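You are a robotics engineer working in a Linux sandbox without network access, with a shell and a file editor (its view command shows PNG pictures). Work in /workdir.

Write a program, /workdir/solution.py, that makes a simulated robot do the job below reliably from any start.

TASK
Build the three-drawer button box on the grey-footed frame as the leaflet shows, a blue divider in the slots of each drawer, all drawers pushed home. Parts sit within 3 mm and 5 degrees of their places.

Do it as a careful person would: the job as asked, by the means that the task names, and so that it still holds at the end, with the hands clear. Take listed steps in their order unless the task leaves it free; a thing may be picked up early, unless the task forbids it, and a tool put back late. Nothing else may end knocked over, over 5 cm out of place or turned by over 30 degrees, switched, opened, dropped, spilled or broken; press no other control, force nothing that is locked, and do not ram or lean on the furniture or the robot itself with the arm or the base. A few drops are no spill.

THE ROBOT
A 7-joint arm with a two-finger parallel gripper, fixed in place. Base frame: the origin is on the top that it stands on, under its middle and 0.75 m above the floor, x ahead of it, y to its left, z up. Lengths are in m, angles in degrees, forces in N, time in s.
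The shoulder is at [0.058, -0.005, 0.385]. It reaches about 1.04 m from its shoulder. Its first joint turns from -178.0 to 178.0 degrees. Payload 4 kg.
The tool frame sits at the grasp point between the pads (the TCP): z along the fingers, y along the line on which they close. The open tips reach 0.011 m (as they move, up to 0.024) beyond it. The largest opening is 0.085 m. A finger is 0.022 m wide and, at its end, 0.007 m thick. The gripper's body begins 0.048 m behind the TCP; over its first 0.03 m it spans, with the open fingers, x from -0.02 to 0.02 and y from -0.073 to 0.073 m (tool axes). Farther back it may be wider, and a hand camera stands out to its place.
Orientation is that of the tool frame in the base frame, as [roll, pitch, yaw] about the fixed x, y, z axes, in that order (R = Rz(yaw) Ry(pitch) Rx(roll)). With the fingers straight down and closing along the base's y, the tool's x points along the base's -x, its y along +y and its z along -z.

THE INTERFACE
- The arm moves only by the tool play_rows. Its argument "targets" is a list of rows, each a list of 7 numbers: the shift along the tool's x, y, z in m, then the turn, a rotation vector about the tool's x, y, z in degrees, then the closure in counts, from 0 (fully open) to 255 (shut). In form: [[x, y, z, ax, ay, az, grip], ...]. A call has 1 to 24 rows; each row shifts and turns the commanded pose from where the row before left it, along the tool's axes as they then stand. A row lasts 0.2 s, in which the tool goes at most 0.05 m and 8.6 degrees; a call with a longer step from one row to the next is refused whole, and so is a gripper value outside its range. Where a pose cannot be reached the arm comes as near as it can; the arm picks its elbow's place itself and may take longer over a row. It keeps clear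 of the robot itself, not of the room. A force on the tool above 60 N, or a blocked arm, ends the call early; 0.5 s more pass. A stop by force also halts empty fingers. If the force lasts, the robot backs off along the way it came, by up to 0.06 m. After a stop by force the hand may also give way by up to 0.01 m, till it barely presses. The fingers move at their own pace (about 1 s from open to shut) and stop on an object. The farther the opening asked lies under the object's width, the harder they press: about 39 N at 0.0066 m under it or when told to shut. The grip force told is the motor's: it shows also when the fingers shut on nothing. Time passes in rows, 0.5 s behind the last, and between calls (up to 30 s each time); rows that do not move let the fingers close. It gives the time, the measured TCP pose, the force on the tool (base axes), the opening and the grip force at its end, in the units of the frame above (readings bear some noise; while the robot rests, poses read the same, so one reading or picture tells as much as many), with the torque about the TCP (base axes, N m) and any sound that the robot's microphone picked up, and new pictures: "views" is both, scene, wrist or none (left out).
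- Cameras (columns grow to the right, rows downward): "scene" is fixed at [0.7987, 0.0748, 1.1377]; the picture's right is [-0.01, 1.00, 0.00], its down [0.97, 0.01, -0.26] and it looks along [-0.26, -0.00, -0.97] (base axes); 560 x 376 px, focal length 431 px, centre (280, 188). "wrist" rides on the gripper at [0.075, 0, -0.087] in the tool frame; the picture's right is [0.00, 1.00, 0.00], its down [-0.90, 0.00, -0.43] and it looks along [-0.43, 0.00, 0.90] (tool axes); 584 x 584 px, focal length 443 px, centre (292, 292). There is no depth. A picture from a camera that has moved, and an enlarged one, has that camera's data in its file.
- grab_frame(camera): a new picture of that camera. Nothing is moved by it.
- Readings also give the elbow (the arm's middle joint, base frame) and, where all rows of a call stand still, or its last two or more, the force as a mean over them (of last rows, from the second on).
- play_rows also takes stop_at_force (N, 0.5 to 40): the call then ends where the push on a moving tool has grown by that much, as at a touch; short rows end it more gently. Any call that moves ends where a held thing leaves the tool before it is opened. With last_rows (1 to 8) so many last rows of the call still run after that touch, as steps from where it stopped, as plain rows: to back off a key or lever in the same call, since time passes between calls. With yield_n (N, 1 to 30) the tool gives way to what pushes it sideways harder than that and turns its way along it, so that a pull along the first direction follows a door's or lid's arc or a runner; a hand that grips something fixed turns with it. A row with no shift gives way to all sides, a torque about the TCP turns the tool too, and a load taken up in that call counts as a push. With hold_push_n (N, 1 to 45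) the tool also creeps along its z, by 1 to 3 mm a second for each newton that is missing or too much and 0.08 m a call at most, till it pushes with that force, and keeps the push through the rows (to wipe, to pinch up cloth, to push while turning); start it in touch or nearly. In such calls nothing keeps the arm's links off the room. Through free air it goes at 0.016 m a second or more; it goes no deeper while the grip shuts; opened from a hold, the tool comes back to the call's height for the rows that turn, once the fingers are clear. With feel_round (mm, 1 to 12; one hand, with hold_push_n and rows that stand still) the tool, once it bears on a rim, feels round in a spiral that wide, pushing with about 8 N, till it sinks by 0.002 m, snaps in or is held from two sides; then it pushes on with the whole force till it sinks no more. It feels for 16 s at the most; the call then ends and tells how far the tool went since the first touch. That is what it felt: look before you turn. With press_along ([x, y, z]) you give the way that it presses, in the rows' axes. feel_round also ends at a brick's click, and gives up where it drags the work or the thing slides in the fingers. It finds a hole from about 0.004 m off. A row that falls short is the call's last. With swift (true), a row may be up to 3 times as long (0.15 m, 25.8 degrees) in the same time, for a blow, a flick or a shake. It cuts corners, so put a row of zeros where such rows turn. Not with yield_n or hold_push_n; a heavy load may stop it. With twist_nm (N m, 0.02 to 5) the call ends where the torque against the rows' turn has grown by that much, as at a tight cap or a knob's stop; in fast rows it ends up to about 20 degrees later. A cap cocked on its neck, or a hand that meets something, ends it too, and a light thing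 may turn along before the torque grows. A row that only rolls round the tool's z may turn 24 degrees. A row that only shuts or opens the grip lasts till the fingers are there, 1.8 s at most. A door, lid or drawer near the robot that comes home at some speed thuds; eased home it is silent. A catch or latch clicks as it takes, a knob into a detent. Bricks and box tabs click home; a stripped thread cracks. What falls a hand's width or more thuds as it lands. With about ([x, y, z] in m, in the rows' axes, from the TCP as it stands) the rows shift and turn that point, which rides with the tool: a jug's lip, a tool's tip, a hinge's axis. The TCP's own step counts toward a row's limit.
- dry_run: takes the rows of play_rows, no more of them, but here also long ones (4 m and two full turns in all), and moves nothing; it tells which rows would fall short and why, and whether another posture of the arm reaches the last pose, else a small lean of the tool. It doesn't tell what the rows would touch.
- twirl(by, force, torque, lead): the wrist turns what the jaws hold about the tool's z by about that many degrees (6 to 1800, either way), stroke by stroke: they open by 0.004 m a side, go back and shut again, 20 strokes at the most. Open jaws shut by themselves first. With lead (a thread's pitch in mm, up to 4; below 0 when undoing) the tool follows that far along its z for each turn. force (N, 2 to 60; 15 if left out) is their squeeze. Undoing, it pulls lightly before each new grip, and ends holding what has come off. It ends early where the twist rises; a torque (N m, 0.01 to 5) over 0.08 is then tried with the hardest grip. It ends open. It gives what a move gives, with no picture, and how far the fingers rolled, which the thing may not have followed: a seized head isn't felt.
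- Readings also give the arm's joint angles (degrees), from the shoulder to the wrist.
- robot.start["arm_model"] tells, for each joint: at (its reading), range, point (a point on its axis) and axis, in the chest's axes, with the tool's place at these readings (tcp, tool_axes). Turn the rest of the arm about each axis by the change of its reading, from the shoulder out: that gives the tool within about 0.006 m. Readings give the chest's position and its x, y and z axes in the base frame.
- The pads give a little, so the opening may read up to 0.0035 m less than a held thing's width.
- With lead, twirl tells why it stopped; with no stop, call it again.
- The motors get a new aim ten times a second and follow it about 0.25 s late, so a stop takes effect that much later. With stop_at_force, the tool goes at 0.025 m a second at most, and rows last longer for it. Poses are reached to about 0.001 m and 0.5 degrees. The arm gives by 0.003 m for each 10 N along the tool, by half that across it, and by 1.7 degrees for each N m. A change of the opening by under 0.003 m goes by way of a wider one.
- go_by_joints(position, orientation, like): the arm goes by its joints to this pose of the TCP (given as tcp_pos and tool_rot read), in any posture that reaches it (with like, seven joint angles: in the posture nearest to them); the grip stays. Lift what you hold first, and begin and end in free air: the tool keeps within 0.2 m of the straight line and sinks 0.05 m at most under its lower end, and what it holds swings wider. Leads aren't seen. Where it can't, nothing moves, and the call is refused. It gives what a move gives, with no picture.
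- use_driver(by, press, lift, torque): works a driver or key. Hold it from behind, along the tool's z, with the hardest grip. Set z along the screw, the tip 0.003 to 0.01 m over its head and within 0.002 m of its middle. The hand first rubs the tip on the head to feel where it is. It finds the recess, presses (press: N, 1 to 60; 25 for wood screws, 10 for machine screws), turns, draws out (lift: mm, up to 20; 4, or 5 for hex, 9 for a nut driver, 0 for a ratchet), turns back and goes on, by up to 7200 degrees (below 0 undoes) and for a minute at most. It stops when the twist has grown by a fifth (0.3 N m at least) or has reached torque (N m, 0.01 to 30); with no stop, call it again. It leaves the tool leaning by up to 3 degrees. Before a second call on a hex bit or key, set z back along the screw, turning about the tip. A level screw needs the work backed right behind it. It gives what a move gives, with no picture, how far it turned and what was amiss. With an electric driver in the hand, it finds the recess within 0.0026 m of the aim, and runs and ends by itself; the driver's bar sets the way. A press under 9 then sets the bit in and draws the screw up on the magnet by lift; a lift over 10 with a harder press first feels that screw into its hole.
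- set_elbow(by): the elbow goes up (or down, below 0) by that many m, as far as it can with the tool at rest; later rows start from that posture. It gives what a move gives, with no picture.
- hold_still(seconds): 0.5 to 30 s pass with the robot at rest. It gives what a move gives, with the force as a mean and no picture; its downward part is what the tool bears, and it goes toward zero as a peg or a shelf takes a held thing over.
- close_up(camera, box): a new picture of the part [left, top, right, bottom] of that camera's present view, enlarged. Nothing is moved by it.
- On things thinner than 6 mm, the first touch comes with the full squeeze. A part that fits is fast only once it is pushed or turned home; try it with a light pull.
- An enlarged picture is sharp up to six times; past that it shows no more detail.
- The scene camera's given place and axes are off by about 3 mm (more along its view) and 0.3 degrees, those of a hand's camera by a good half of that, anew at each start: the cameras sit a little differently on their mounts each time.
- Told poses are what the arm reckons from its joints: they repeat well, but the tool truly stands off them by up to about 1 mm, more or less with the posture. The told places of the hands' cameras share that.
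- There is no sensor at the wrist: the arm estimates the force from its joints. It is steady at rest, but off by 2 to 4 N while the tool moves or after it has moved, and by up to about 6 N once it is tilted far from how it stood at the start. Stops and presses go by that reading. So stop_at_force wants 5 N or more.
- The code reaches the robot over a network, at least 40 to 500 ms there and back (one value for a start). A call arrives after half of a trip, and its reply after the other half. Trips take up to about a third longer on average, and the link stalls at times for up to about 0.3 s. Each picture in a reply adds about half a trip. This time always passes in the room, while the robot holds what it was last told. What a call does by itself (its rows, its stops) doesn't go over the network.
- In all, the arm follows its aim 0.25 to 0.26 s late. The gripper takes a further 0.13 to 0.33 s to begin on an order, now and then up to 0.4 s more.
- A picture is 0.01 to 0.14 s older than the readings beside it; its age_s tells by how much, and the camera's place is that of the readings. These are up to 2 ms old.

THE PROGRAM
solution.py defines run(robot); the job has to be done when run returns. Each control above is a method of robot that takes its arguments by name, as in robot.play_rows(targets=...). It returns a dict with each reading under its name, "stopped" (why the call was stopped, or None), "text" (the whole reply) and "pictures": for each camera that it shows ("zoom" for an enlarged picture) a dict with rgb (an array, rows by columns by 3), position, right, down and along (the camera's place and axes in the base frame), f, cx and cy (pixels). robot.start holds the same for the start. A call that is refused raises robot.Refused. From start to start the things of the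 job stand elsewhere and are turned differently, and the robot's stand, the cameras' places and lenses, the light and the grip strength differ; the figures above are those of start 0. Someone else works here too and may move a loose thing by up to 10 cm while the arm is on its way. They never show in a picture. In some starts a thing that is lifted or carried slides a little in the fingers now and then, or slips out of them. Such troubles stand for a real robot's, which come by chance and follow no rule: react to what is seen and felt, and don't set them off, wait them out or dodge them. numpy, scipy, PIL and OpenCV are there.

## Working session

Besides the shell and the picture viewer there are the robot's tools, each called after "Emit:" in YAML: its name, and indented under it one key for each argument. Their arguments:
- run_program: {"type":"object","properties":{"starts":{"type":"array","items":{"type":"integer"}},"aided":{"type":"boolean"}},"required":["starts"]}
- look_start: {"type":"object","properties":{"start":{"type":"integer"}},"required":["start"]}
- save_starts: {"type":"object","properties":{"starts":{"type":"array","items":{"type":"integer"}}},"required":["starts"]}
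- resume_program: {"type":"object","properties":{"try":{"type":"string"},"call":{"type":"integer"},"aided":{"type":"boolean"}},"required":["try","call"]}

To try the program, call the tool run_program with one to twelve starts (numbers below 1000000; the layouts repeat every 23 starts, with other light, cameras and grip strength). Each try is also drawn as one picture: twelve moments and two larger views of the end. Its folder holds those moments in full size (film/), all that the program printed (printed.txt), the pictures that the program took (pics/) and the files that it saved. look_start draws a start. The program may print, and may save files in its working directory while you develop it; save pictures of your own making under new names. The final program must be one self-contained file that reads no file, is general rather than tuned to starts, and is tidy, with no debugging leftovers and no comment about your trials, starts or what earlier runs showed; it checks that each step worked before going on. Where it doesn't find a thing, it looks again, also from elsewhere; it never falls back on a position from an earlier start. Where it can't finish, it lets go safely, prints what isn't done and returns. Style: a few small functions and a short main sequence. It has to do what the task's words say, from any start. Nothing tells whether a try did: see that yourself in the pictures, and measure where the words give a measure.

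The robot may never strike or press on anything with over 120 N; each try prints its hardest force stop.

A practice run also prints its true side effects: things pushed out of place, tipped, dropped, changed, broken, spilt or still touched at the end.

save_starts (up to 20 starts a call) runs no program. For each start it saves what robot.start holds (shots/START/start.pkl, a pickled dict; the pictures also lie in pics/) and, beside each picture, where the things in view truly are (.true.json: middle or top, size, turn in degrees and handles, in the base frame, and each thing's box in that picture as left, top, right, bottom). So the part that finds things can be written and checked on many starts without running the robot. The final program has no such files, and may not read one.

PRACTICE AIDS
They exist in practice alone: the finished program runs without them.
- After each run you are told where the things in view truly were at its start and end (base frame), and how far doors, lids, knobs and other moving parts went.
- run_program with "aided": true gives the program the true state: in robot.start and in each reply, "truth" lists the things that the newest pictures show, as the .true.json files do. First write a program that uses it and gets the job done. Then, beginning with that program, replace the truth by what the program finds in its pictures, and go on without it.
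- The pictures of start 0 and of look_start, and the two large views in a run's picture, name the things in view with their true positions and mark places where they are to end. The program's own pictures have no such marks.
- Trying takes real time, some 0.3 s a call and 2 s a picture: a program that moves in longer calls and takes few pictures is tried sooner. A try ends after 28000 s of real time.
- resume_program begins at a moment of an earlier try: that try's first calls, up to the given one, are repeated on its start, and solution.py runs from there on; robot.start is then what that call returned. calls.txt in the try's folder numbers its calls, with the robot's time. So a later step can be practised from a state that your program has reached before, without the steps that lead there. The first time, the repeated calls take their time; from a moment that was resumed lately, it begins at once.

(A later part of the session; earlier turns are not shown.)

```bash
cd /workdir; grep -A200 "attempt 7 divider" runs/027_start7/printed.txt | head -100 | cut -c1-250; grep -B2 -A12 "LET GO" runs/027_start6/printed.txt | cut -c1-200
```

```text
[ 372.8 c208] attempt 7 divider
[ 372.8 c208] fetch divider [590.4 455.5   6. ] yaw -135.19 tilt -0.00,0.00 at [ 0.  0. 41.] down [-0. -0. -1.] roll 0 w 3 cost 4.2 joints [25.5 42.   4.5 95.6 17.4 67.  29.9]
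[ 382.4 c213]    v51 sight divider share 0.91 n 174 d [ 4.4  5.  -0.7] [-0.14, 0.08, 0.37] [590.9 448.9   5.3] yaw -134.82 tilt -0.08,-0.14
[ 382.4 c213]    fetch error divider 7.0 [ 4.4  5.  -0.7] [-0.1  0.1  0.4]
[ 387.1 c215]    ease 35 left [ 1.2 -0.2 -0.5] [-0.  -0.  -0.4] F [0.2, -1.5, 0.7]
[ 390.0 c217] insert divider pull 0 misses 0 w 2.8 joints [ 46.5  74.8  22.5  39.4 -23.5  68.7 -76.5]
[ 392.5 c218]    TEXT ['heard: thud']
[ 393.7 c219] LET GO ON PURPOSE divider [578.1 417.4 234.6]
Step 8: let go on purpose
[ 393.7 c219] recover put_back False w 0.0
[ 395.9 c221] attempt 7 divider
[ 395.9 c221] survey {'divider': 1}
[ 400.1 c225]    v53 identify divider share 0.53 surplus 23 blue 0.78 n 220 [633.1 426.8   6. ] yaw 160.19 tilt 1.47,0.00
[ 400.1 c225]    v53 fallen divider share 0.95 surplus 110 blue 0.98 mid [619.5 439.6  21.2] low 19.7 up [-1.0, 0.0, -0.0]
[ 400.1 c225] fetch divider [601.6 446.1  21.2] yaw 148.86 tilt -57.30,0.00 at [-22.5  -9.9  19. ] down [ 0.2  0.7 -0.7] roll 0 w 38 cost 10.7 joints [ 43.   55.2  22.4  24.6 -19.1 101.6 -77.4] DETOUR to [460.  249.   54.3] yaw 0.00 tilt 0.00,-57.30
[ 421.8 c229]    elbow [7.9, 51.5, -14.7, 95.9, -79.4, 19.7, 122.7]
[ 425.0 c232]    v54 sight divider share 0.95 n 198 d [ 0.6 -0.9  0.9] [-0.12, 0.12, 0.01] [602.2 444.9  20.6] yaw 153.96 tilt -57.30,0.01
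[ 425.0 c232]    v54 fallen divider share 0.93 surplus 95 blue 0.96 mid [619.9 439.1  18.6] low 14.0 up [-0.99, 0.02, -0.1]
[ 425.0 c232]    fetch error divider 5.8 [ 0.8 -0.4  0.7] [0.1 5.7 1.3]
[ 431.1 c235]    ease 26 left [-0.4  0.2 -0.1] [ 0.3 -0.2 -0.1] F [-0.5, -1.5, 2.8]
[ 435.7 c238] set_down w 38.0
[ 445.4 c241]    elbow [71.3, 53.3, 16.8, 131.7, -48.0, -36.2, 163.3]
[ 448.6 c242]    ease 46 left [-0.1 -0.3 -2. ] [-0.1  0.3 -0.2] F [-2.8, -2.7, 6.1]
[ 448.6 c242] let_go [460.  249.   54.3] yaw 0.00 tilt 0.00,-57.30 joints [ 73.6  61.8  19.2 129.9 -41.8 -37.6 152.2] ideal [ 59.3  60.1   0.  128.3   0.  -35.6 120.5]
[ 450.4 c243] attempt 7 divider
[ 450.4 c243] fetch divider [460.  249.   54.3] yaw 0.00 tilt 0.00,-57.30 at [ 0.  10.1 41.7] down [ 0.1 -0.7 -0.7] roll 10 w 3 cost 15.5 joints [ 73.7  61.8  19.2 129.9 -41.8 -37.7 152.1]
[ 457.5 c245]    elbow [64.2, 36.3, 15.5, 96.3, 22.1, 56.3, 66.1]
[ 466.0 c249]    elbow [71.5, 27.5, 29.1, 110.2, 1.2, 33.3, -49.8]
[ 469.6 c251]    elbow [78.0, 36.8, 25.2, 98.8, 20.1, 51.9, -108.2]
[ 473.4 c253]    elbow [67.2, 56.0, 14.3, 64.9, 17.9, 94.0, -139.6]
[ 476.0 c255]    v55 sight divider share 0.18 n 175 d [-20.2  20.4  18.7] [0.02, 1.39, 0.0] [439.8 267.7  33.9] yaw -1.39 tilt -0.00,-57.30
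[ 476.0 c255]    v55 fallen divider share 0.00 surplus -inf blue 0.94 mid [457.1 250.1 -58. ] low -114.5 up [-0.21, -0.92, -0.34]
Step 8: the divider is not where it was
[ 476.0 c255] recover put_back False w 53.6
[ 477.4 c256] attempt 7 divider
[ 477.4 c256] survey {'divider': 1}
[ 481.5 c260]    v57 identify divider share 0.57 surplus -4 blue 0.00 n 37 [478.2 332.5   5.8] yaw 3.41 tilt 0.02,0.01
[ 481.5 c260]    v57 fallen divider share 0.95 surplus 100 blue 0.97 mid [410.6 271.4   2.4] low 0.9 up [-1.0, 0.0, -0.0]
[ 481.5 c260] fetch divider [410.5 290.4   2.4] yaw 77.87 tilt -57.30,0.00 at [-21.   -9.9  19. ] down [ 0.7  0.  -0.7] roll 0 w 38 cost 9.9 joints [  67.4   56.6   14.7   64.6   17.5   93.6 -139.6] DETOUR to [492.  185.   54.3] yaw 0.00 tilt 0.00,-5
[ 504.1 c264]    elbow [25.5, 31.3, -23.8, 111.0, 23.5, 36.5, -31.3]
[ 507.8 c266]    elbow [31.5, 35.7, -18.5, 100.9, 18.2, 53.6, 15.6]
[ 515.4 c270]    v58 sight divider share 0.98 n 219 d [1.3 1.1 0.6] [0.28, -0.17, 0.28] [411.6 289.8   1.1] yaw -29.96 tilt -57.29,0.29
[ 515.4 c270]    v58 fallen divider share 0.98 surplus 116 blue 0.94 mid [411.6 270.8   1.2] low -0.3 up [-1.0, -0.0, -0.0]
[ 515.4 c270]    fetch error divider 116.2 [ 1.2  0.9 38.6] [-179.7    0.    -0. ]
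Step 8: the divider lies otherwise than it seemed
[ 515.4 c270] recover put_back False w 53.6
[ 516.9 c271] attempt 7 divider
[ 516.9 c271] fetch divider [411.6 251.8   1.2] yaw -53.50 tilt -57.30,-0.00 at [-21.    9.9  19. ] down [ 0.7  0.  -0.7] roll 0 w 38 cost 9.5 joints [ 56.8  57.  -17.9 141.9 117.7  65.8 -11.3] DETOUR to [511.  204.   54.3] yaw -90.00 tilt 0.00,57.30
[ 531.6 c273] REFUSED go_by_joints it found no way there; nothing moved
[ 548.0 c280]    v59 sight divider share 0.94 n 143 d [-0.9  0.7  0.3] [-0.16, -0.0, 0.05] [410.9 252.2   2.1] yaw 178.38 tilt -57.30,0.05
[ 548.0 c280]    v59 fallen divider share 0.88 surplus 85 blue 0.95 mid [409.6 271.2   4.1] low -0.2 up [-0.99, 0.01, -0.13]
[ 548.0 c280]    fetch error divider 6.0 [-5.4  1.9  0.6] [-0.2  7.6  0.3]
[ 551.4 c282]    elbow [54.7, 65.2, -17.0, 125.6, 111.9, 63.1, -173.7]
[ 553.5 c283]    STOP stopped in row 7: the force on the tool changed by as much a [-1.9, -1.3, 3.6] [0.4, 0.2734, 0.0261] [55.4, 68.7, -15.8, 124.1, 113.8, 63.5, -176.0]
[ 553.5 c283]    ease 27 left [-0.2  0.6 -5.1] [-0.1 -0.2 -0. ] F [-1.9, -1.3, 3.6]
Step 8: the fingers did not close on the divider as they should
[ 556.5 c285] recover put_back False w 0.0
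[ 559.0 c287] attempt 7 divider
[ 559.0 c287] survey {'divider': 1}
[ 562.1 c289]    elbow [57.8, 41.5, -13.7, 129.3, 95.3, 52.5, -154.2]
[ 564.2 c292]    v61 identify divider share 0.64 surplus 11 blue 0.13 n 61 [401.4 274.8   6. ] yaw 86.46 tilt 0.01,-0.00
[ 564.2 c292]    v61 fallen divider share 0.93 surplus 83 blue 0.97 mid [411.6 251.5   1.8] low -5.3 up [-0.98, 0.04, 0.19]
[ 564.2 c292] fetch divider [411.2 270.2  -1.7] yaw -77.04 tilt -56.26,2.18 at [-22.5  -9.9  19. ] down [ 0.7 -0.1 -0.7] roll 0 w 38 cost 13.1 joints [  57.8   41.5  -13.7  129.5   95.5   52.6 -154.4] DETOUR to [492.  185.   54.3] yaw 0.00 tilt 0.00,
[ 581.7 c294] REFUSED go_by_joints it found no way there; nothing moved
[ 587.7 c297]    elbow [1.9, 11.5, -39.3, 108.7, 6.7, 44.3, 12.0]
[ 592.0 c299]    elbow [29.8, 22.9, -14.1, 87.4, 8.1, 74.8, 55.3]
[ 602.0 c304]    v62 sight divider share 0.79 n 219 d [-0.7 -0.8  0.1] [0.1, -0.03, -0.24] [410.4 270.2  -1.1] yaw -78.34 tilt -56.26,1.96
[ 602.0 c304]    v62 fallen divider share 0.79 surplus 55 blue 0.92 mid [411.8 251.4   1.2] low -2.8 up [-1.0, 0.01, 0.1]
[ 602.0 c304]    fetch error divider 3.8 [-1.1  0.2  0.1] [ 0.1  5.2 -1.5]
[ 608.0 c307]    STOP stopped in row 7: the force on the tool changed by as much a [-0.3, -0.7, 2.0] [0.4014, 0.2538, 0.025] [56.5, 69.6, -11.3, 129.1, 121.8, 63.8, -6.1]
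[ 608.0 c307]    ease 28 left [ 0.2 -0.5 -5.5] [ 0.2 -0.2 -0.1] F [-0.3, -0.7, 2.0]
Step 8: the fingers did not close on the divider as they should
[ 610.9 c309] recover put_back False w 0.0
[ 613.3 c311] attempt 7 divider
[ 613.3 c311] survey {'divider': 1}
[ 617.4 c315]    v64 identify divider share 0.13 surplus -18 blue 0.43 n 68 [384.  249.2   5.9] yaw -93.61 tilt -0.04,-0.00
[ 617.4 c315]    v64 fallen divider share 0.96 surplus 40 blue 0.95 mid [417.6 225.6   0.7] low -0.8 up [-1.0, -0.0, 0.0]
[ 617.4 c315] fetch divider [416.7 244.6   0.7] yaw -142.56 tilt -57.30,-0.00 at [-21.  -22.1  19. ] down [-0.7 -0.  -0.7] roll 0 w 38 cost 12.5 joints [ 55.2  41.4 -14.  135.1 104.8  53.4  16.3] DETOUR to [446.6 281.4  54.3] yaw 45.00 tilt 0.00,57.3
[ 643.5 c320]    v65 sight divider share 0.92 n 158 d [-0.8 -3.3 -1. ] [-0.55, -0.04, -0.05] [413.3 245.4   1.5] yaw -136.10 tilt -57.30,-0.05
[ 643.5 c320]    v65 fallen divider share 0.97 surplus 76 blue 0.97 mid [414.6 226.5   1.6] low 0.1 up [-1.0, -0.0, -0.0]
[ 643.5 c320]    fetch error divider 3.5 [-0.9 -3.1 -1. ] [-0.6  0.   0. ]
[ 649.4 c323]    STOP stopped in row 7: the force on the tool changed by as much a [1.0, -0.4, 2.7] [0.3926, 0.2257, 0.0222] [20.3, 76.0, -5.7, 66.3, -9.3, 80.7, -15.7]
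[ 649.4 c323]    ease 27 left [-0.  -0.4 -3.6] [-0.1  0.2  0.1] F [1.0, -0.4, 2.7]
[ 653.8 c326] set_down w 38.0
[ 661.3 c328]    ease 46 left [-1.  -0.4 -1.5] [-0.  -0.1  0.1] F [-1.1, 0.0, 5.7]
[ 661.3 c328] let_go [446.6 281.4  54.3] yaw 45.00 tilt 0.00,57.30 joints [ 19.1  69.8  -4.3 137.4  15.  -69.3  15.4] ideal [ 23.9  69.2   0.  136.9   0.  -69.   21.2]
[ 662.5 c329] attempt 7 divider
[ 662.5 c329] fetch divider [446.6 281.4  54.3] yaw 45.00 tilt 0.00,57.30 at [ -0.  -10.1  41.7] down [-0.5  0.5 -0.7] roll 0 w 3 cost 7.7 joints [ 19.   70.1  -4.5 137.4  14.9 -69.4  15.1]
[ 670.9 c331]    elbow [-27.5, 42.0, -50.2, 122.2, -57.1, 10.6, 119.6]
[ 674.6 c333]    elbow [-1.9, 48.8, -13.6, 81.8, -35.1, 68.6, 124.2]
[ 678.8 c336]    v66 sight divider share 0.27 n 179 d [ 26.5 -19.7  -9. ] [0.01, 5.07, 0.06] [458.9 306.5  34.6] yaw 50.07 tilt 0.06,57.30
[ 678.8 c336]    v66 fallen divider share 0.55 surplus -0 blue 0.00 mid [466.3 291.2 -45.9] low -103.2 up [-0.11, -0.92, 0.36]
Step 8: the divider is not where it was
[ 678.8 c336] recover put_back False w 52.8
[ 680.2 c337] attempt 7 divider
[ 680.2 c337] survey {'divider': 1}
[ 684.3 c341]    v68 identify divider share 0.71 surplus -1 blue 0.00 n 28 [496.2 194.    6. ] yaw -147.25 tilt 0.00,-0.01
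[ 684.3 c341]    v68 fallen divider share 0.95 surplus 81 blue 0.79 mid [438.  246.9   0.9] low -0.6 up [-1.0, -0.0, -0.0]
[ 684.3 c341] fetch divider [425.  260.7   0.9] yaw 175.34 tilt -57.30,-0.00 at [-21.  -22.1  19. ] down [-0.5 -0.5 -0.7] roll 0 w 38 cost 13.4 joints [  3.3  60.9 -14.1  56.  -24.9  90.4 127.9] DETOUR to [446.6 281.4  54.3] yaw 45.00 tilt 0.00,57.30
[ 705.1 c346]    v69 sight divider share 0.97 n 128 d [-0.8 -0.7 -0.5] [0.15, 0.02, -0.03] [424.2 260.6   1.7] yaw -164.94 tilt -57.30,-0.03
[ 391.5 c210] insert divider pull 0 misses 0 w 2.7 joints [ 35.2  76.5 -13.1  36.7  30.1  68.2  85.3]
[ 394.7 c211]    TEXT ['heard: thud']
[ 396.7 c212] LET GO ON PURPOSE divider [639.8 361.9 235.6]
Step 8: let go on purpose
[ 396.7 c212] recover put_back False w 0.0
[ 399.1 c214] attempt 7 divider
[ 399.1 c214] survey {'divider': 1}
[ 403.5 c218]    v52 identify divider share 0.99 surplus 93 blue 0.53 n 170 [663.6 377.1   5.6] yaw 45.00 tilt 0.29,-0.01
[ 403.5 c218]    v52 fallen divider share 0.12 surplus -inf blue 0.04 mid [661.8 358.  -12.8] low -39.0 up [-0.9, 0.39, 0.2]
[ 403.5 c218] fetch divider [663.6 377.1   6. ] yaw 45.00 tilt 0.00,0.00 at [ 0.   3.6 43. ] down [ 0.2 -0.2 -1. ] roll 0 w 3 cost 5.1 joints [ 36.   56.7 -13.3  23.6  26.2 101.   89.1]
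[ 411.3 c221]    v53 sight divider share 0.98 n 172 d [-0.5  1.1 -0.9] [-0.13, 0.04, 0.03] [662.4 377.5   5.1] yaw 45.03 tilt -0.04,-0.13
[ 411.3 c221]    fetch error divider 1.7 [-0.5  1.1 -0.9] [-0.1  0.   0. ]
[ 416.0 c223]    ease 36 left [-0.7  0.4 -0.1] [ 0.1  0.3 -0. ] F [1.4, 3.0, -0.5]
[ 419.0 c225] insert divider pull 0 misses 0 w 2.7 joints [ 35.4  76.2 -12.3  37.3  29.6  67.7  85.2]
[ 427.4 c229]    v54 in_hand divider share 0.99 n 138 d [0.  0.1 0. ] [-0.12, -0.0, -0.05]  [143.5 497.5 222. ]
```

```bash
cd /workdir && grep -A200 "attempt 7 divider" runs/027_start20/printed.txt | head -50 | cut -c1-250
```

```text
[ 462.7 c220] attempt 7 divider
[ 462.7 c220] fetch divider [251.7 631.2  20.1] yaw 166.94 tilt -57.30,-0.00 at [-22.5  22.1  19. ] down [ 0.7  0.2 -0.7] roll 0 w 38 cost 12.7 joints [ 41.9  47.2  -0.3  96.1 -35.5  71.1 -30.2] DETOUR to [479.  252.   54.3] yaw 90.00 tilt 0.00,-57.3
[ 478.2 c222]    TEXT ['out of reach, approached as far as the arm can: row 2 (row 2: joint 6 at its end (1 is at the shoulder); short by 0.004 m and 6.0 degrees)']
Step 8: the arm did not get there
[ 478.2 c222] recover put_back False w 17.9
[ 479.5 c223] attempt 7 divider
[ 479.5 c223] fetch divider [251.7 631.2  20.1] yaw 166.94 tilt -57.30,-0.00 at [-22.5  22.1  19. ] down [ 0.7  0.2 -0.7] roll 0 w 38 cost 12.7 joints [ 62.5  72.5 -13.5  32.2   2.9 117.8 -14.7] DETOUR to [479.  252.   54.3] yaw 90.00 tilt 0.00,-57.3
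[ 489.3 c224]    TEXT ['out of reach, approached as far as the arm can: row 3 (row 3: joint 6 at its end (1 is at the shoulder); short by 0.004 m and 4.0 degrees)']
Step 8: the arm did not get there
[ 489.3 c224] recover put_back False w 17.9
[ 490.6 c225] attempt 7 divider
[ 490.6 c225] fetch divider [251.7 631.2  20.1] yaw 166.94 tilt -57.30,-0.00 at [-22.5  22.1  19. ] down [ 0.7  0.2 -0.7] roll 0 w 38 cost 12.7 joints [ 62.   72.7 -20.3  31.6   9.7 117.4 -14. ] DETOUR to [479.  252.   54.3] yaw 90.00 tilt 0.00,-57.3
[ 500.6 c226]    TEXT ['out of reach, approached as far as the arm can: row 3 (row 3: joint 6 at its end (1 is at the shoulder); short by 0.007 m and 6.0 degrees)']
Step 8: the arm did not get there
[ 500.6 c226] recover put_back False w 17.9
[ 501.9 c227] attempt 7 divider
[ 501.9 c227] fetch divider [251.7 631.2  20.1] yaw 166.94 tilt -57.30,-0.00 at [-22.5  22.1  19. ] down [ 0.7  0.2 -0.7] roll 0 w 38 cost 12.7 joints [ 64.6  72.1 -11.   31.1   3.6 117.4  -9.8] DETOUR to [479.  252.   54.3] yaw 90.00 tilt 0.00,-57.3
[ 511.7 c228]    TEXT ['out of reach, approached as far as the arm can: row 3 (row 3: joint 6 at its end (1 is at the shoulder); short by 0.008 m and 6.0 degrees)']
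Step 8: the arm did not get there
[ 511.7 c228] recover put_back False w 17.9
[ 513.0 c229] attempt 7 divider
[ 513.0 c229] fetch divider [251.7 631.2  20.1] yaw 166.94 tilt -57.30,-0.00 at [-22.5  22.1  19. ] down [ 0.7  0.2 -0.7] roll 0 w 38 cost 12.7 joints [ 66.1  72.2  -6.7  30.4   1.  117.9  -7.2] DETOUR to [479.  252.   54.3] yaw 90.00 tilt 0.00,-57.3
[ 522.8 c230]    TEXT ['out of reach, approached as far as the arm can: row 3 (row 3: joint 6 at its end (1 is at the shoulder); short by 0.005 m and 6.0 degrees)']
Step 8: the arm did not get there
[ 522.8 c230] recover put_back False w 17.9
[ 524.1 c231] attempt 7 divider
[ 524.1 c231] fetch divider [251.7 631.2  20.1] yaw 166.94 tilt -57.30,-0.00 at [-22.5  22.1  19. ] down [ 0.7  0.2 -0.7] roll 0 w 38 cost 12.7 joints [ 66.   71.9  -9.5  30.7   4.2 117.3  -6.9] DETOUR to [479.  252.   54.3] yaw 90.00 tilt 0.00,-57.3
[ 533.9 c232]    TEXT ['out of reach, approached as far as the arm can: row 3 (row 3: joint 6 at its end (1 is at the shoulder); short by 0.007 m and 5.0 degrees)']
Step 8: the arm did not get there
[ 533.9 c232] recover put_back False w 17.9
[ 535.2 c233] attempt 7 divider
[ 535.2 c233] fetch divider [251.7 631.2  20.1] yaw 166.94 tilt -57.30,-0.00 at [-22.5  22.1  19. ] down [ 0.7  0.2 -0.7] roll 0 w 38 cost 12.7 joints [ 66.6  72.2  -9.4  30.    5.  117.6  -5.3] DETOUR to [479.  252.   54.3] yaw 90.00 tilt 0.00,-57.3
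[ 545.0 c234]    TEXT ['out of reach, approached as far as the arm can: row 3 (row 3: joint 6 at its end (1 is at the shoulder); short by 0.006 m and 6.0 degrees)']
Step 8: the arm did not get there
[ 545.0 c234] recover put_back False w 17.9
[ 546.3 c235] attempt 7 divider
[ 546.3 c235] fetch divider [251.7 631.2  20.1] yaw 166.94 tilt -57.30,-0.00 at [-22.5  22.1  19. ] down [ 0.7  0.2 -0.7] roll 0 w 38 cost 12.7 joints [ 68.3  71.7  -3.9  30.3   1.8 117.1  -2.2] DETOUR to [479.  252.   54.3] yaw 90.00 tilt 0.00,-57.3
[ 555.7 c236]    TEXT ['out of reach, approached as far as the arm can: row 3 (row 3: joint 6 at its end (1 is at the shoulder); short by 0.007 m and 6.0 degrees)']
Step 8: the arm did not get there
[ 555.7 c236] recover put_back False w 17.9
[ 556.9 c237] attempt 7 divider
[ 556.9 c237] fetch divider [251.7 631.2  20.1] yaw 166.94 tilt -57.30,-0.00 at [-22.5  22.1  19. ] down [ 0.7  0.2 -0.7] roll 0 w 38 cost 12.7 joints [ 68.9  72.2  -3.8  29.4   2.6 117.6  -0.8] DETOUR to [479.  252.   54.3] yaw 90.00 tilt 0.00,-57.3
[ 566.2 c238]    TEXT ['out of reach, approached as far as the arm can: row 3 (row 3: joint 6 at its end (1 is at the shoulder); short by 0.005 m and 5.0 degrees)']
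Step 8: the arm did not get there
[ 566.2 c238] recover put_back False w 17.9
[ 567.5 c239] attempt 7 divider
[ 567.5 c239] fetch divider [251.7 631.2  20.1] yaw 166.94 tilt -57.30,-0.00 at [-22.5  22.1  19. ] down [ 0.7  0.2 -0.7] roll 0 w 38 cost 12.7 joints [ 70.9  72.2   2.   29.1  -0.5 117.7   3.2] DETOUR to [479.  252.   54.3] yaw 90.00 tilt 0.00,-57.3
[ 576.9 c240]    TEXT ['out of reach, approached as far as the arm can: row 3 (row 3: joint 6 at its end (1 is at the shoulder); short by 0.005 m and 5.0 degrees)']
Step 8: the arm did not get there
[ 576.9 c240] recover put_back False w 17.9
```

```bash
cd /workdir && ls && wc -l src/*.py dev/*.py && cat dev/build.sh && cat src/a_geo.py src/b_vision.py
```

```text
dev
pics
runs
shots
solution.py
src
start0
   187 src/a_geo.py
   181 src/b_vision.py
   185 src/c_survey.py
   167 src/d_arm.py
   187 src/e_plan.py
   409 src/f_job.py
    51 dev/base.py
    18 dev/col.py
   103 dev/debug.py
    29 dev/e1.py
    35 dev/e2.py
    38 dev/e3.py
   154 dev/geo.py
     4 dev/load.py
    13 dev/mont.py
    14 dev/overview.py
    44 dev/replay.py
    18 dev/sab.py
    19 dev/stand.py
    29 dev/stand2.py
     4 dev/sub.py
    14 dev/tf1.py
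    39 dev/tp1.py
    11 dev/tv1.py
    31 dev/tv2.py
    12 dev/tv3.py
    16 dev/tv4.py
    15 dev/tv5.py
    10 dev/x1.py
    21 dev/x2.py
    26 dev/xr.py
  2084 total
#!/bin/bash
cd /workdir; cat src/*.py > solution.py; [ "$1" = final ] || cat dev/debug.py $1 >> solution.py; python3 -c "import solution" && wc -l solution.py; rm -rf __pycache__
"""Builds the three-drawer button box. Lengths are in mm, angles in degrees, poses are 4x4 matrices."""
import collections
import contextlib
import copy
import functools
import itertools

import cv2
import numpy as np
from numpy.linalg import inv, norm
from scipy.optimize import least_squares
from scipy.spatial.transform import Rotation


class Trouble(Exception):
    """A step did not go as planned."""


class Slid(Trouble):
    """The part has moved too far in the fingers to be put in its place."""


# ---------------------------------------------------------------- geometry

def pose(position=(0, 0, 0), turn=(0, 0, 0)):
    """The pose with that position and rotation vector."""
    matrix = np.eye(4)
    matrix[:3, :3] = Rotation.from_rotvec(np.array(turn, float), degrees=True).as_matrix()
    matrix[:3, 3] = position
    return matrix


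def spin(yaw):
    return pose(turn=(0, 0, yaw))


def moved(matrix, shift):
    result = matrix.copy()
    result[:3, 3] += shift
    return result


def raised(matrix, height):
    return moved(matrix, (0, 0, height))


def apply(matrix, points):
    return np.asarray(points) @ matrix[:3, :3].T + matrix[:3, 3]


def offset(start, end):
    """Shift and rotation vector from one pose to another, in the axes of the first."""
    step = inv(start) @ end
    return np.r_[step[:3, 3], Rotation.from_matrix(step[:3, :3]).as_rotvec(degrees=True)]


def heading(vector):
    return np.degrees(np.arctan2(vector[1], vector[0]))


def wrap(angle):
    return (angle + 180) % 360 - 180


def block(x, y, z, mirror=''):
    """Boxes as [low corner, high corner]: the given one and its mirror images along the named axes."""
    signs = itertools.product(*[(1, -1) if axis in mirror else (1,) for axis in 'xyz'])
    return [np.sort(np.array([x, y, z], float).T * sign, axis=0) for sign in signs]


def carcass(height):
    return (block((56, 70), (46, 60), (0, height), 'xy') + block((56, 60), (-46, 46), (0, height), 'x')
            + block((-56, 56), (57, 60), (0, height)) + block((-56, 56), (-60, 57), (0, 4)))


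# Each shape has its origin in the middle of its underside and its front toward -y.
SHAPES = {
    'frame': carcass(50),
    'base': carcass(50) + block((-74, 74), (-60, 64), (-8, 0)),
    'tray': carcass(26) + block((-56, 56), (-60, -57), (4, 26)),
    'drawer': (block((52, 55), (-58, 58), (0, 43), 'x') + block((-52, 52), (55, 58), (0, 43), 'y')
               + block((-52, 52), (-55, 55), (0, 3)) + block((1.9, 4.7), (49, 55), (3, 31), 'xy')
               + block((-22, 22), (-73, -58), (28.5, 31.5)) + block((-22, 22), (-76, -73), (17, 31.5))),
    'divider': block((-1.5, 1.5), (-54.3, 54.3), (3, 38)) + block((-1.5, 1.5), (-51.3, 51.3), (0, 3)),
    'rack': block((-55, 55), (-40, 40), (0, 18)),
    'pads': block((-11, 11), (42.6, 49.7), (-26, 11), 'y'),       # of the open gripper, in the tool frame
    'leaflet': block((-210, 210), (0, 1), (0, 305)),
    'wall': block((-2000, 2000), (150, 900), (0, 2000)),
    'table': block((-2000, 2000), (-2000, 2000), (-50, -6)),
    'stand': block((-95, 125), (-130, 227), (0, 105)) + block((-105, -5), (122, 222), (0, 1200)),
}
PEGS = block((60, 66), (50, 56), (50, 58), 'xy')

# The leaflet's steps, and each part's place in the frame or drawer that takes it.
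STEPS = ['drawer', 'divider', 'frame', 'drawer', 'divider', 'frame', 'drawer', 'divider', 'tray']
SEATS = {'drawer': (0, -1, 4), 'divider': (0, 0, 3), 'frame': (0, 0, 50), 'tray': (0, 0, 50)}

# Each part's place in the box, and as SHAPES[n] the box as a whole after n steps.
PLACES = [np.zeros(3)] + [np.add(SEATS[kind], (0, 0, n // 3 * 50)) + np.multiply(SEATS['drawer'], kind == 'divider')
                          for n, kind in enumerate(STEPS)]
SHAPES.update({n: [box + place for kind, place in zip(['base', *STEPS[:n]], PLACES) for box in SHAPES[kind]]
               for n in range(len(PLACES))})


@functools.cache
def edge_points(kind):
    """Points on the edges of a shape, and the direction of the edge at each."""
    boxes, spacing = np.array(SHAPES[kind]), {'pads': 1.5, 'divider': 2, 'leaflet': 8}.get(kind, 4)
    points, axes = [], []
    for corners, axis in itertools.product(boxes, range(3)):
        length = corners[1, axis] - corners[0, axis]
        count = int(length // spacing) or int(length > 2.5)
        for u, v, k in itertools.product((0, 1), (0, 1), range(count)):
            points.append(corners[0] + np.roll([(k + 0.5) / count, u, v], axis) * (corners[1] - corners[0]))
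            axes.append(axis)
    points, axes, unit = np.array(points), np.array(axes), np.eye(3)
    filled = 0
    for u, v in itertools.product((0.1, -0.1), repeat=2):
        probe = (points + u * unit[(axes + 1) % 3] + v * unit[(axes + 2) % 3])[:, None]
        filled = filled + ((probe > boxes[:, 0]) & (probe < boxes[:, 1])).all(2).any(1)
    return points[filled % 2 == 1], unit[axes[filled % 2 == 1]]


class Thing:
    """A union of boxes at a pose; it may bring edge points of its own."""

    def __init__(self, kind, where, boxes=None, edges=None):
        self.kind, self.pose, self.edges = kind, where, edges
        self.boxes = np.array(SHAPES[kind] + PEGS * (kind in ('frame', 'base')) if boxes is None else boxes)

    def at(self, where):
        return Thing(self.kind, where, self.boxes, self.edges)

    def grown(self, margin):
        return Thing(self.kind, self.pose, self.boxes + np.array([[-1], [1]]) * margin)

    @property
    def corners(self):
        return apply(self.pose, list(itertools.product(*zip(self.boxes.min((0, 1)), self.boxes.max((0, 1))))))

    @property
    def middle(self):
        return self.corners.mean(0)

    @property
    def upright(self):
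        return self.pose[2, 2] > 0.999

    def turned(self, turn):
        """The thing turned about its middle, by a rotation vector in its own axes."""
        other = self.at(self.pose @ pose(turn=turn))
        return other.at(moved(other.pose, self.middle - other.middle))

    def resting(self, spot):
        """The thing with its middle over the spot and its lowest corner at the spot's height."""
        return self.at(moved(self.pose, np.subtract(spot, (*self.middle[:2], self.corners[:, 2].min()))))

    def error(self, where):
        """How far its worst corner is from where it would be at that pose."""
        return norm(self.corners - self.at(where).corners, axis=1).max()

    def hides(self, points, eye):
        """Which of the points it hides from the eye."""
        local = inv(self.pose)
        start = apply(local, points)[:, None]
        ray = apply(local, eye) - start + 1e-9
        low, high = (self.boxes[:, 0] + 0.1 - start) / ray, (self.boxes[:, 1] - 0.1 - start) / ray
        enter, leave = np.minimum(low, high).max(2), np.maximum(low, high).min(2)
        return ((enter < leave) & (leave > 0) & (leave < 1)).any(1)

    def gap(self, others):
        """Least clearance to the other things, by separating axes; below 0 where they overlap."""
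        least, mine = np.inf, self.pose[:3, :3].T
        for other in others:
            theirs = other.pose[:3, :3].T
            axes = np.vstack([mine, theirs, np.cross(mine[:, None], theirs).reshape(9, 3)])
            size = norm(axes, axis=1, keepdims=True)
            axes = (axes / (size + 1e-9))[size[:, 0] > 0.02]
            (a, span_a), (b, span_b) = self.shadows(axes), other.shadows(axes)
            least = min(least, (abs(a[:, None] - b) - span_a[:, None] - span_b).max(2).min())
        return least

    def shadows(self, axes):
        """Middle and half length of each box along each of the axes."""
        low, high = self.boxes[:, 0], self.boxes[:, 1]
        return apply(self.pose, (low + high) / 2) @ axes.T, (high - low) / 2 @ abs(axes @ self.pose[:3, :3]).T


# ---------------------------------------------------------------- fitting shapes to pictures

RESTING = np.array([50, 50, 2, 0.3, 0.3, 50])       # how far a fit may stray from its guess, per axis
FALLEN = np.array([50, 50, 50, 20, 20, 20])         # the same for a thing that may lie at a slant,
KNOWN = np.array([2, 2, 0.3, 0.1, 0.1, 0.5])        # for one that has just been measured,
SLIDING = np.array([1, 1e-3, 1, 1e-3, 0.5, 1e-3])   # for a part that slides between the pads,
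FIRM = np.array([1e-3, 5, 1e-3, 1, 1e-3, 0.5])      # and for one that doesn't, in the tool's axes
GOOD = 0.65                                         # share of a thing's edge points that a sound fit matches


def sample(image, pixels):
    return cv2.remap(image, pixels.astype(np.float32), None, cv2.INTER_LINEAR)


def colour_levels(yellow):
    """The yellowness of grey things, and that above which a pixel is wood."""
    level = cv2.threshold(np.uint8(np.clip(128 + 128 * yellow, 0, 255)), 0, 1, cv2.THRESH_OTSU)[0] / 128 - 1
    return np.median(yellow[yellow <= level + 0.01]), level


class Camera:
    """A camera at a pose, with the things known to be in its way."""

    def __init__(self, picture, where, blockers=()):
        self.eye, self.to_camera, self.blockers = where[:3, 3], inv(where), list(blockers)
        self.focal, self.centre = picture['f'], np.array([picture['cx'], picture['cy']]) - 0.5
        self.size = np.array(picture['rgb'].shape[1::-1])

    def project(self, points):
        local = apply(self.to_camera, points)
        return local[..., :2] / np.maximum(local[..., 2:], 1) * self.focal + self.centre

    def scale(self, point):
        """Pixels per mm at that point."""
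        return self.focal / norm(point - self.eye)

    def outline(self, thing):
        """Which pixels lie within the thing's outline."""
        vertices = apply(thing.pose, [vertex for box in thing.boxes for vertex in itertools.product(*box.T)])
        hull = cv2.convexHull(np.int32(16 * self.project(vertices)))
        return cv2.fillConvexPoly(np.zeros(self.size[::-1], np.uint8), hull, 1, shift=4) > 0

    def visible(self, thing, others=(), stride=1):
        """The thing's edge points that are in plain view, and their directions."""
        points, directions = (part[::stride] for part in thing.edges or edge_points(thing.kind))
        points, directions = apply(thing.pose, points), directions @ thing.pose[:3, :3].T
        pixels = self.project(points)
        seen = ((pixels > 4) & (pixels < self.size - 5)).all(1)
        for blocker in others if thing.edges else (thing, *self.blockers, *others):
            seen[seen] = ~blocker.hides(points[seen], self.eye)
        return points[seen], directions[seen]

    def sight(self, thing, pivot, others=(), stride=1):
        """The visible edge points as pixels, normals, and pixel motion per mm and degree about the pivot."""
        points, directions = self.visible(thing, others, stride)
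        pixels = self.project(points)
        along = self.project(points + 0.1 * directions) - pixels
        normals = along[:, ::-1] * [-1, 1] / (norm(along, axis=1, keepdims=True) + 1e-9)
        axes = pivot[:3, :3].T
        moves = [*axes, *(np.radians(np.cross(axis, points - pivot[:3, 3])) for axis in axes)]
        return pixels, normals, np.stack([(self.project(points + 0.01 * m) - pixels) / 0.01 for m in moves], 2)


class View(Camera):
    """A camera with its picture, held as brightness and yellowness."""

    def __init__(self, picture, where, blockers=(), levels=None):
        super().__init__(picture, where, blockers)
        red, green, blue = cv2.split(cv2.GaussianBlur(np.log(picture['rgb'].astype(np.float32) + 12), (0, 0), 0.7))
        self.image, self.fields = np.dstack([(red + green + blue) / 3, (red + green) / 2 - blue]), {}
        self.levels = levels or colour_levels(self.image[..., 1])

    @property
    def blue(self):
        return self.image[..., 1] < self.levels[0] - 0.2

    def edge_field(self, blur):
        """Edge direction at each pixel as a doubled-angle vector, spread over about so many pixels."""
        level = max(0, round(2 * np.log2(blur / 0.7)))
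        if level not in self.fields:
            dx, dy = (cv2.Sobel(self.image, -1, *order) / 8 for order in ((1, 0), (0, 1)))
            field = np.dstack([(dx * dx - dy * dy).sum(2), (2 * dx * dy).sum(2)])
            field /= norm(field, axis=2, keepdims=True) + 0.025 ** 2
            field = cv2.GaussianBlur(field, (0, 0), 0.7 * 2 ** (level / 2))
            self.fields[level] = field / (norm(field, axis=2, keepdims=True) + 0.7 * 2 ** (-level / 3))
        return self.fields[level]

    def nearest_edges(self, pixels, normals, reach):
        """Distance along each normal to the nearest clear edge in the picture, and its contrast."""
        steps = np.arange(-reach - 1.5, reach + 1.51, 0.5)
        line = pixels[:, None] + steps[:, None] * normals[:, None]
        profile = sum(sample(self.image, line + k * normals[:, None, ::-1] * [-1, 1]) for k in (-1.5, 0, 1.5)) / 3
        slope = norm(profile[:, 2:] - profile[:, :-2], axis=2)
        before, here, after, steps = slope[:, :-2], slope[:, 1:-1], slope[:, 2:], steps[2:-2]
        merit = ((here > before) & (here >= after)) * np.minimum(here, 0.06) * np.exp(-1.4 * (steps / reach) ** 2)
        best = np.arange(len(pixels)), merit.argmax(1)
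        fine = 0.25 * (before - after)[best] / np.minimum((before - 2 * here + after)[best], -1e-9)
        return steps[best[1]] + np.clip(fine, -0.5, 0.5), here[best] * (merit[best] > 0)


def shifted(thing, pivot, motion):
    return thing.at(pivot @ pose(motion[:3], motion[3:]) @ inv(pivot) @ thing.pose)


def strides(thing, step):
    """Shifts and turns that move the thing's edges by about that step."""
    return step * np.repeat([1, 120 / np.ptp(thing.boxes, (0, 1)).max()], 3)


def scan(view, thing, pivot, reach, step, others=()):
    """Tries a grid of motions about the pivot; gives the best score and its match."""
    pixels, normals, motion = view.sight(thing, pivot, others, 3 if step > 3 else 1)
    if len(pixels) < 8:
        return 0, thing
    counts = np.round(reach / strides(thing, step) + 0.3).astype(int)
    grid = np.array(list(itertools.product(*[np.arange(-n, n + 1) for n in counts]))) * strides(thing, step)
    tried = pixels + (grid @ motion.reshape(-1, 6).T).reshape(len(grid), -1, 2)
    wanted = np.c_[normals[:, 0] ** 2 - normals[:, 1] ** 2, 2 * normals[:, 0] * normals[:, 1]]
    field = view.edge_field(0.6 * step * view.scale(thing.middle))
    scores = sample(field, tried).reshape(len(grid), -1) @ wanted.ravel() / (len(pixels) + 8)
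    return scores.max(), shifted(thing, pivot, grid[scores.argmax()])


def polish(view, thing, pivot, slack, others=()):
    """Fits all six axes to the nearest edges; the result tells its share and surplus of matched edge points,
    among those that the free axes can move."""
    total, tolerance = np.zeros(6), max(1, 0.4 * view.scale(thing.middle))
    for reach in np.array([4, 3, 3, 2.5, 2.5, 2, 2, 2]) * tolerance:
        fitted = shifted(thing, pivot, total)
        pixels, normals, motion = view.sight(fitted, pivot, others)
        rate = np.einsum('ni,nij->nj', normals, motion)
        telling = norm(rate * slack, axis=1) > 0.1 * slack.max() * view.scale(thing.middle)
        if telling.sum() < 20:
            fitted.share, fitted.surplus, fitted.count = 0, -np.inf, 0
            return fitted
        miss, contrast = view.nearest_edges(pixels, normals, reach)
        weight = np.clip(contrast / 0.04 - 0.25, 0, 1) / (1 + (3 * miss / reach) ** 2) ** 2
        total += np.linalg.solve(rate.T * weight @ rate + np.diag(1 / slack ** 2),
                                 rate.T @ (weight * miss) - total / slack ** 2)
    contrast = (contrast * (abs(miss) < tolerance))[telling]
    fitted.share, fitted.surplus = np.mean(contrast > 0.015), np.sum(np.clip(contrast / 0.05, 0, 1) - 0.45)
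    fitted.count = len(contrast)
    return fitted


def locate(view, thing, reach, others=(), slack=RESTING, pivot=None):
    """Coarse-to-fine fit of a thing that is within that reach (three shifts, three turns) of its pose."""
    reach, step = np.array(reach, float), max(reach) / 4
    pivot = pose(thing.middle) if pivot is None else pivot
    finest = max(0.5, 1.2 / view.scale(thing.middle))
    while step > 1.2 * finest:
        thing = scan(view, thing, pivot, reach, step, others)[1]
        reach, step = np.minimum(reach, strides(thing, 1.5 * step)), step / 2.5
    return polish(view, scan(view, thing, pivot, reach, finest, others)[1], pivot, slack, others)


def locate_fallen(view, thing, others=()):
    """Fits a thing that may lie at a slant: by turns its place in the picture, and its depth and slant."""
    step, pivot = 5, pose(thing.middle)
    pivot[:3, :3] = Rotation.align_vectors([view.eye - thing.middle], [(0, 0, 1)])[0].as_matrix()
    while step > max(0.5, 1 / view.scale(thing.middle)):
        for counts in 2 * [(2, 2, 0, 0, 0, 2), (0, 0, 4, 3, 3, 0)]:
            thing = scan(view, thing, pivot, strides(thing, step) * counts, step, others)[1]
        step /= 1.7
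    return polish(view, thing, pivot, FALLEN, others)


def guesses(view, spot, rests, others, reach, count):
    """The best rough matches near a spot on the table among things at rest, each tried at every yaw."""
    turned = [thing.at(pose((*spot[:2], 0), (0, 0, yaw)) @ thing.pose) for thing in rests for yaw in range(0, 360, 15)]
    found = [scan(view, t, pose(t.middle), (reach, reach, 0, 0, 0, 6), min(reach / 7, 6), others) for t in turned]
    return [thing for _, thing in sorted(found, key=lambda pair: -pair[0])[:count]]


def identify(view, spot, rests, others=(), reach=30):
    """The best fit near a spot among things that stand upright."""
    fine = min(2 * reach / 7, 12)
    fits = [locate(view, guess, strides(guess, fine) * [1, 1, 0, 0, 0, 1], others)
            for thing in rests for guess in guesses(view, spot, [thing], others, reach, 4)]
    return max(fits, key=lambda t: t.surplus)
```

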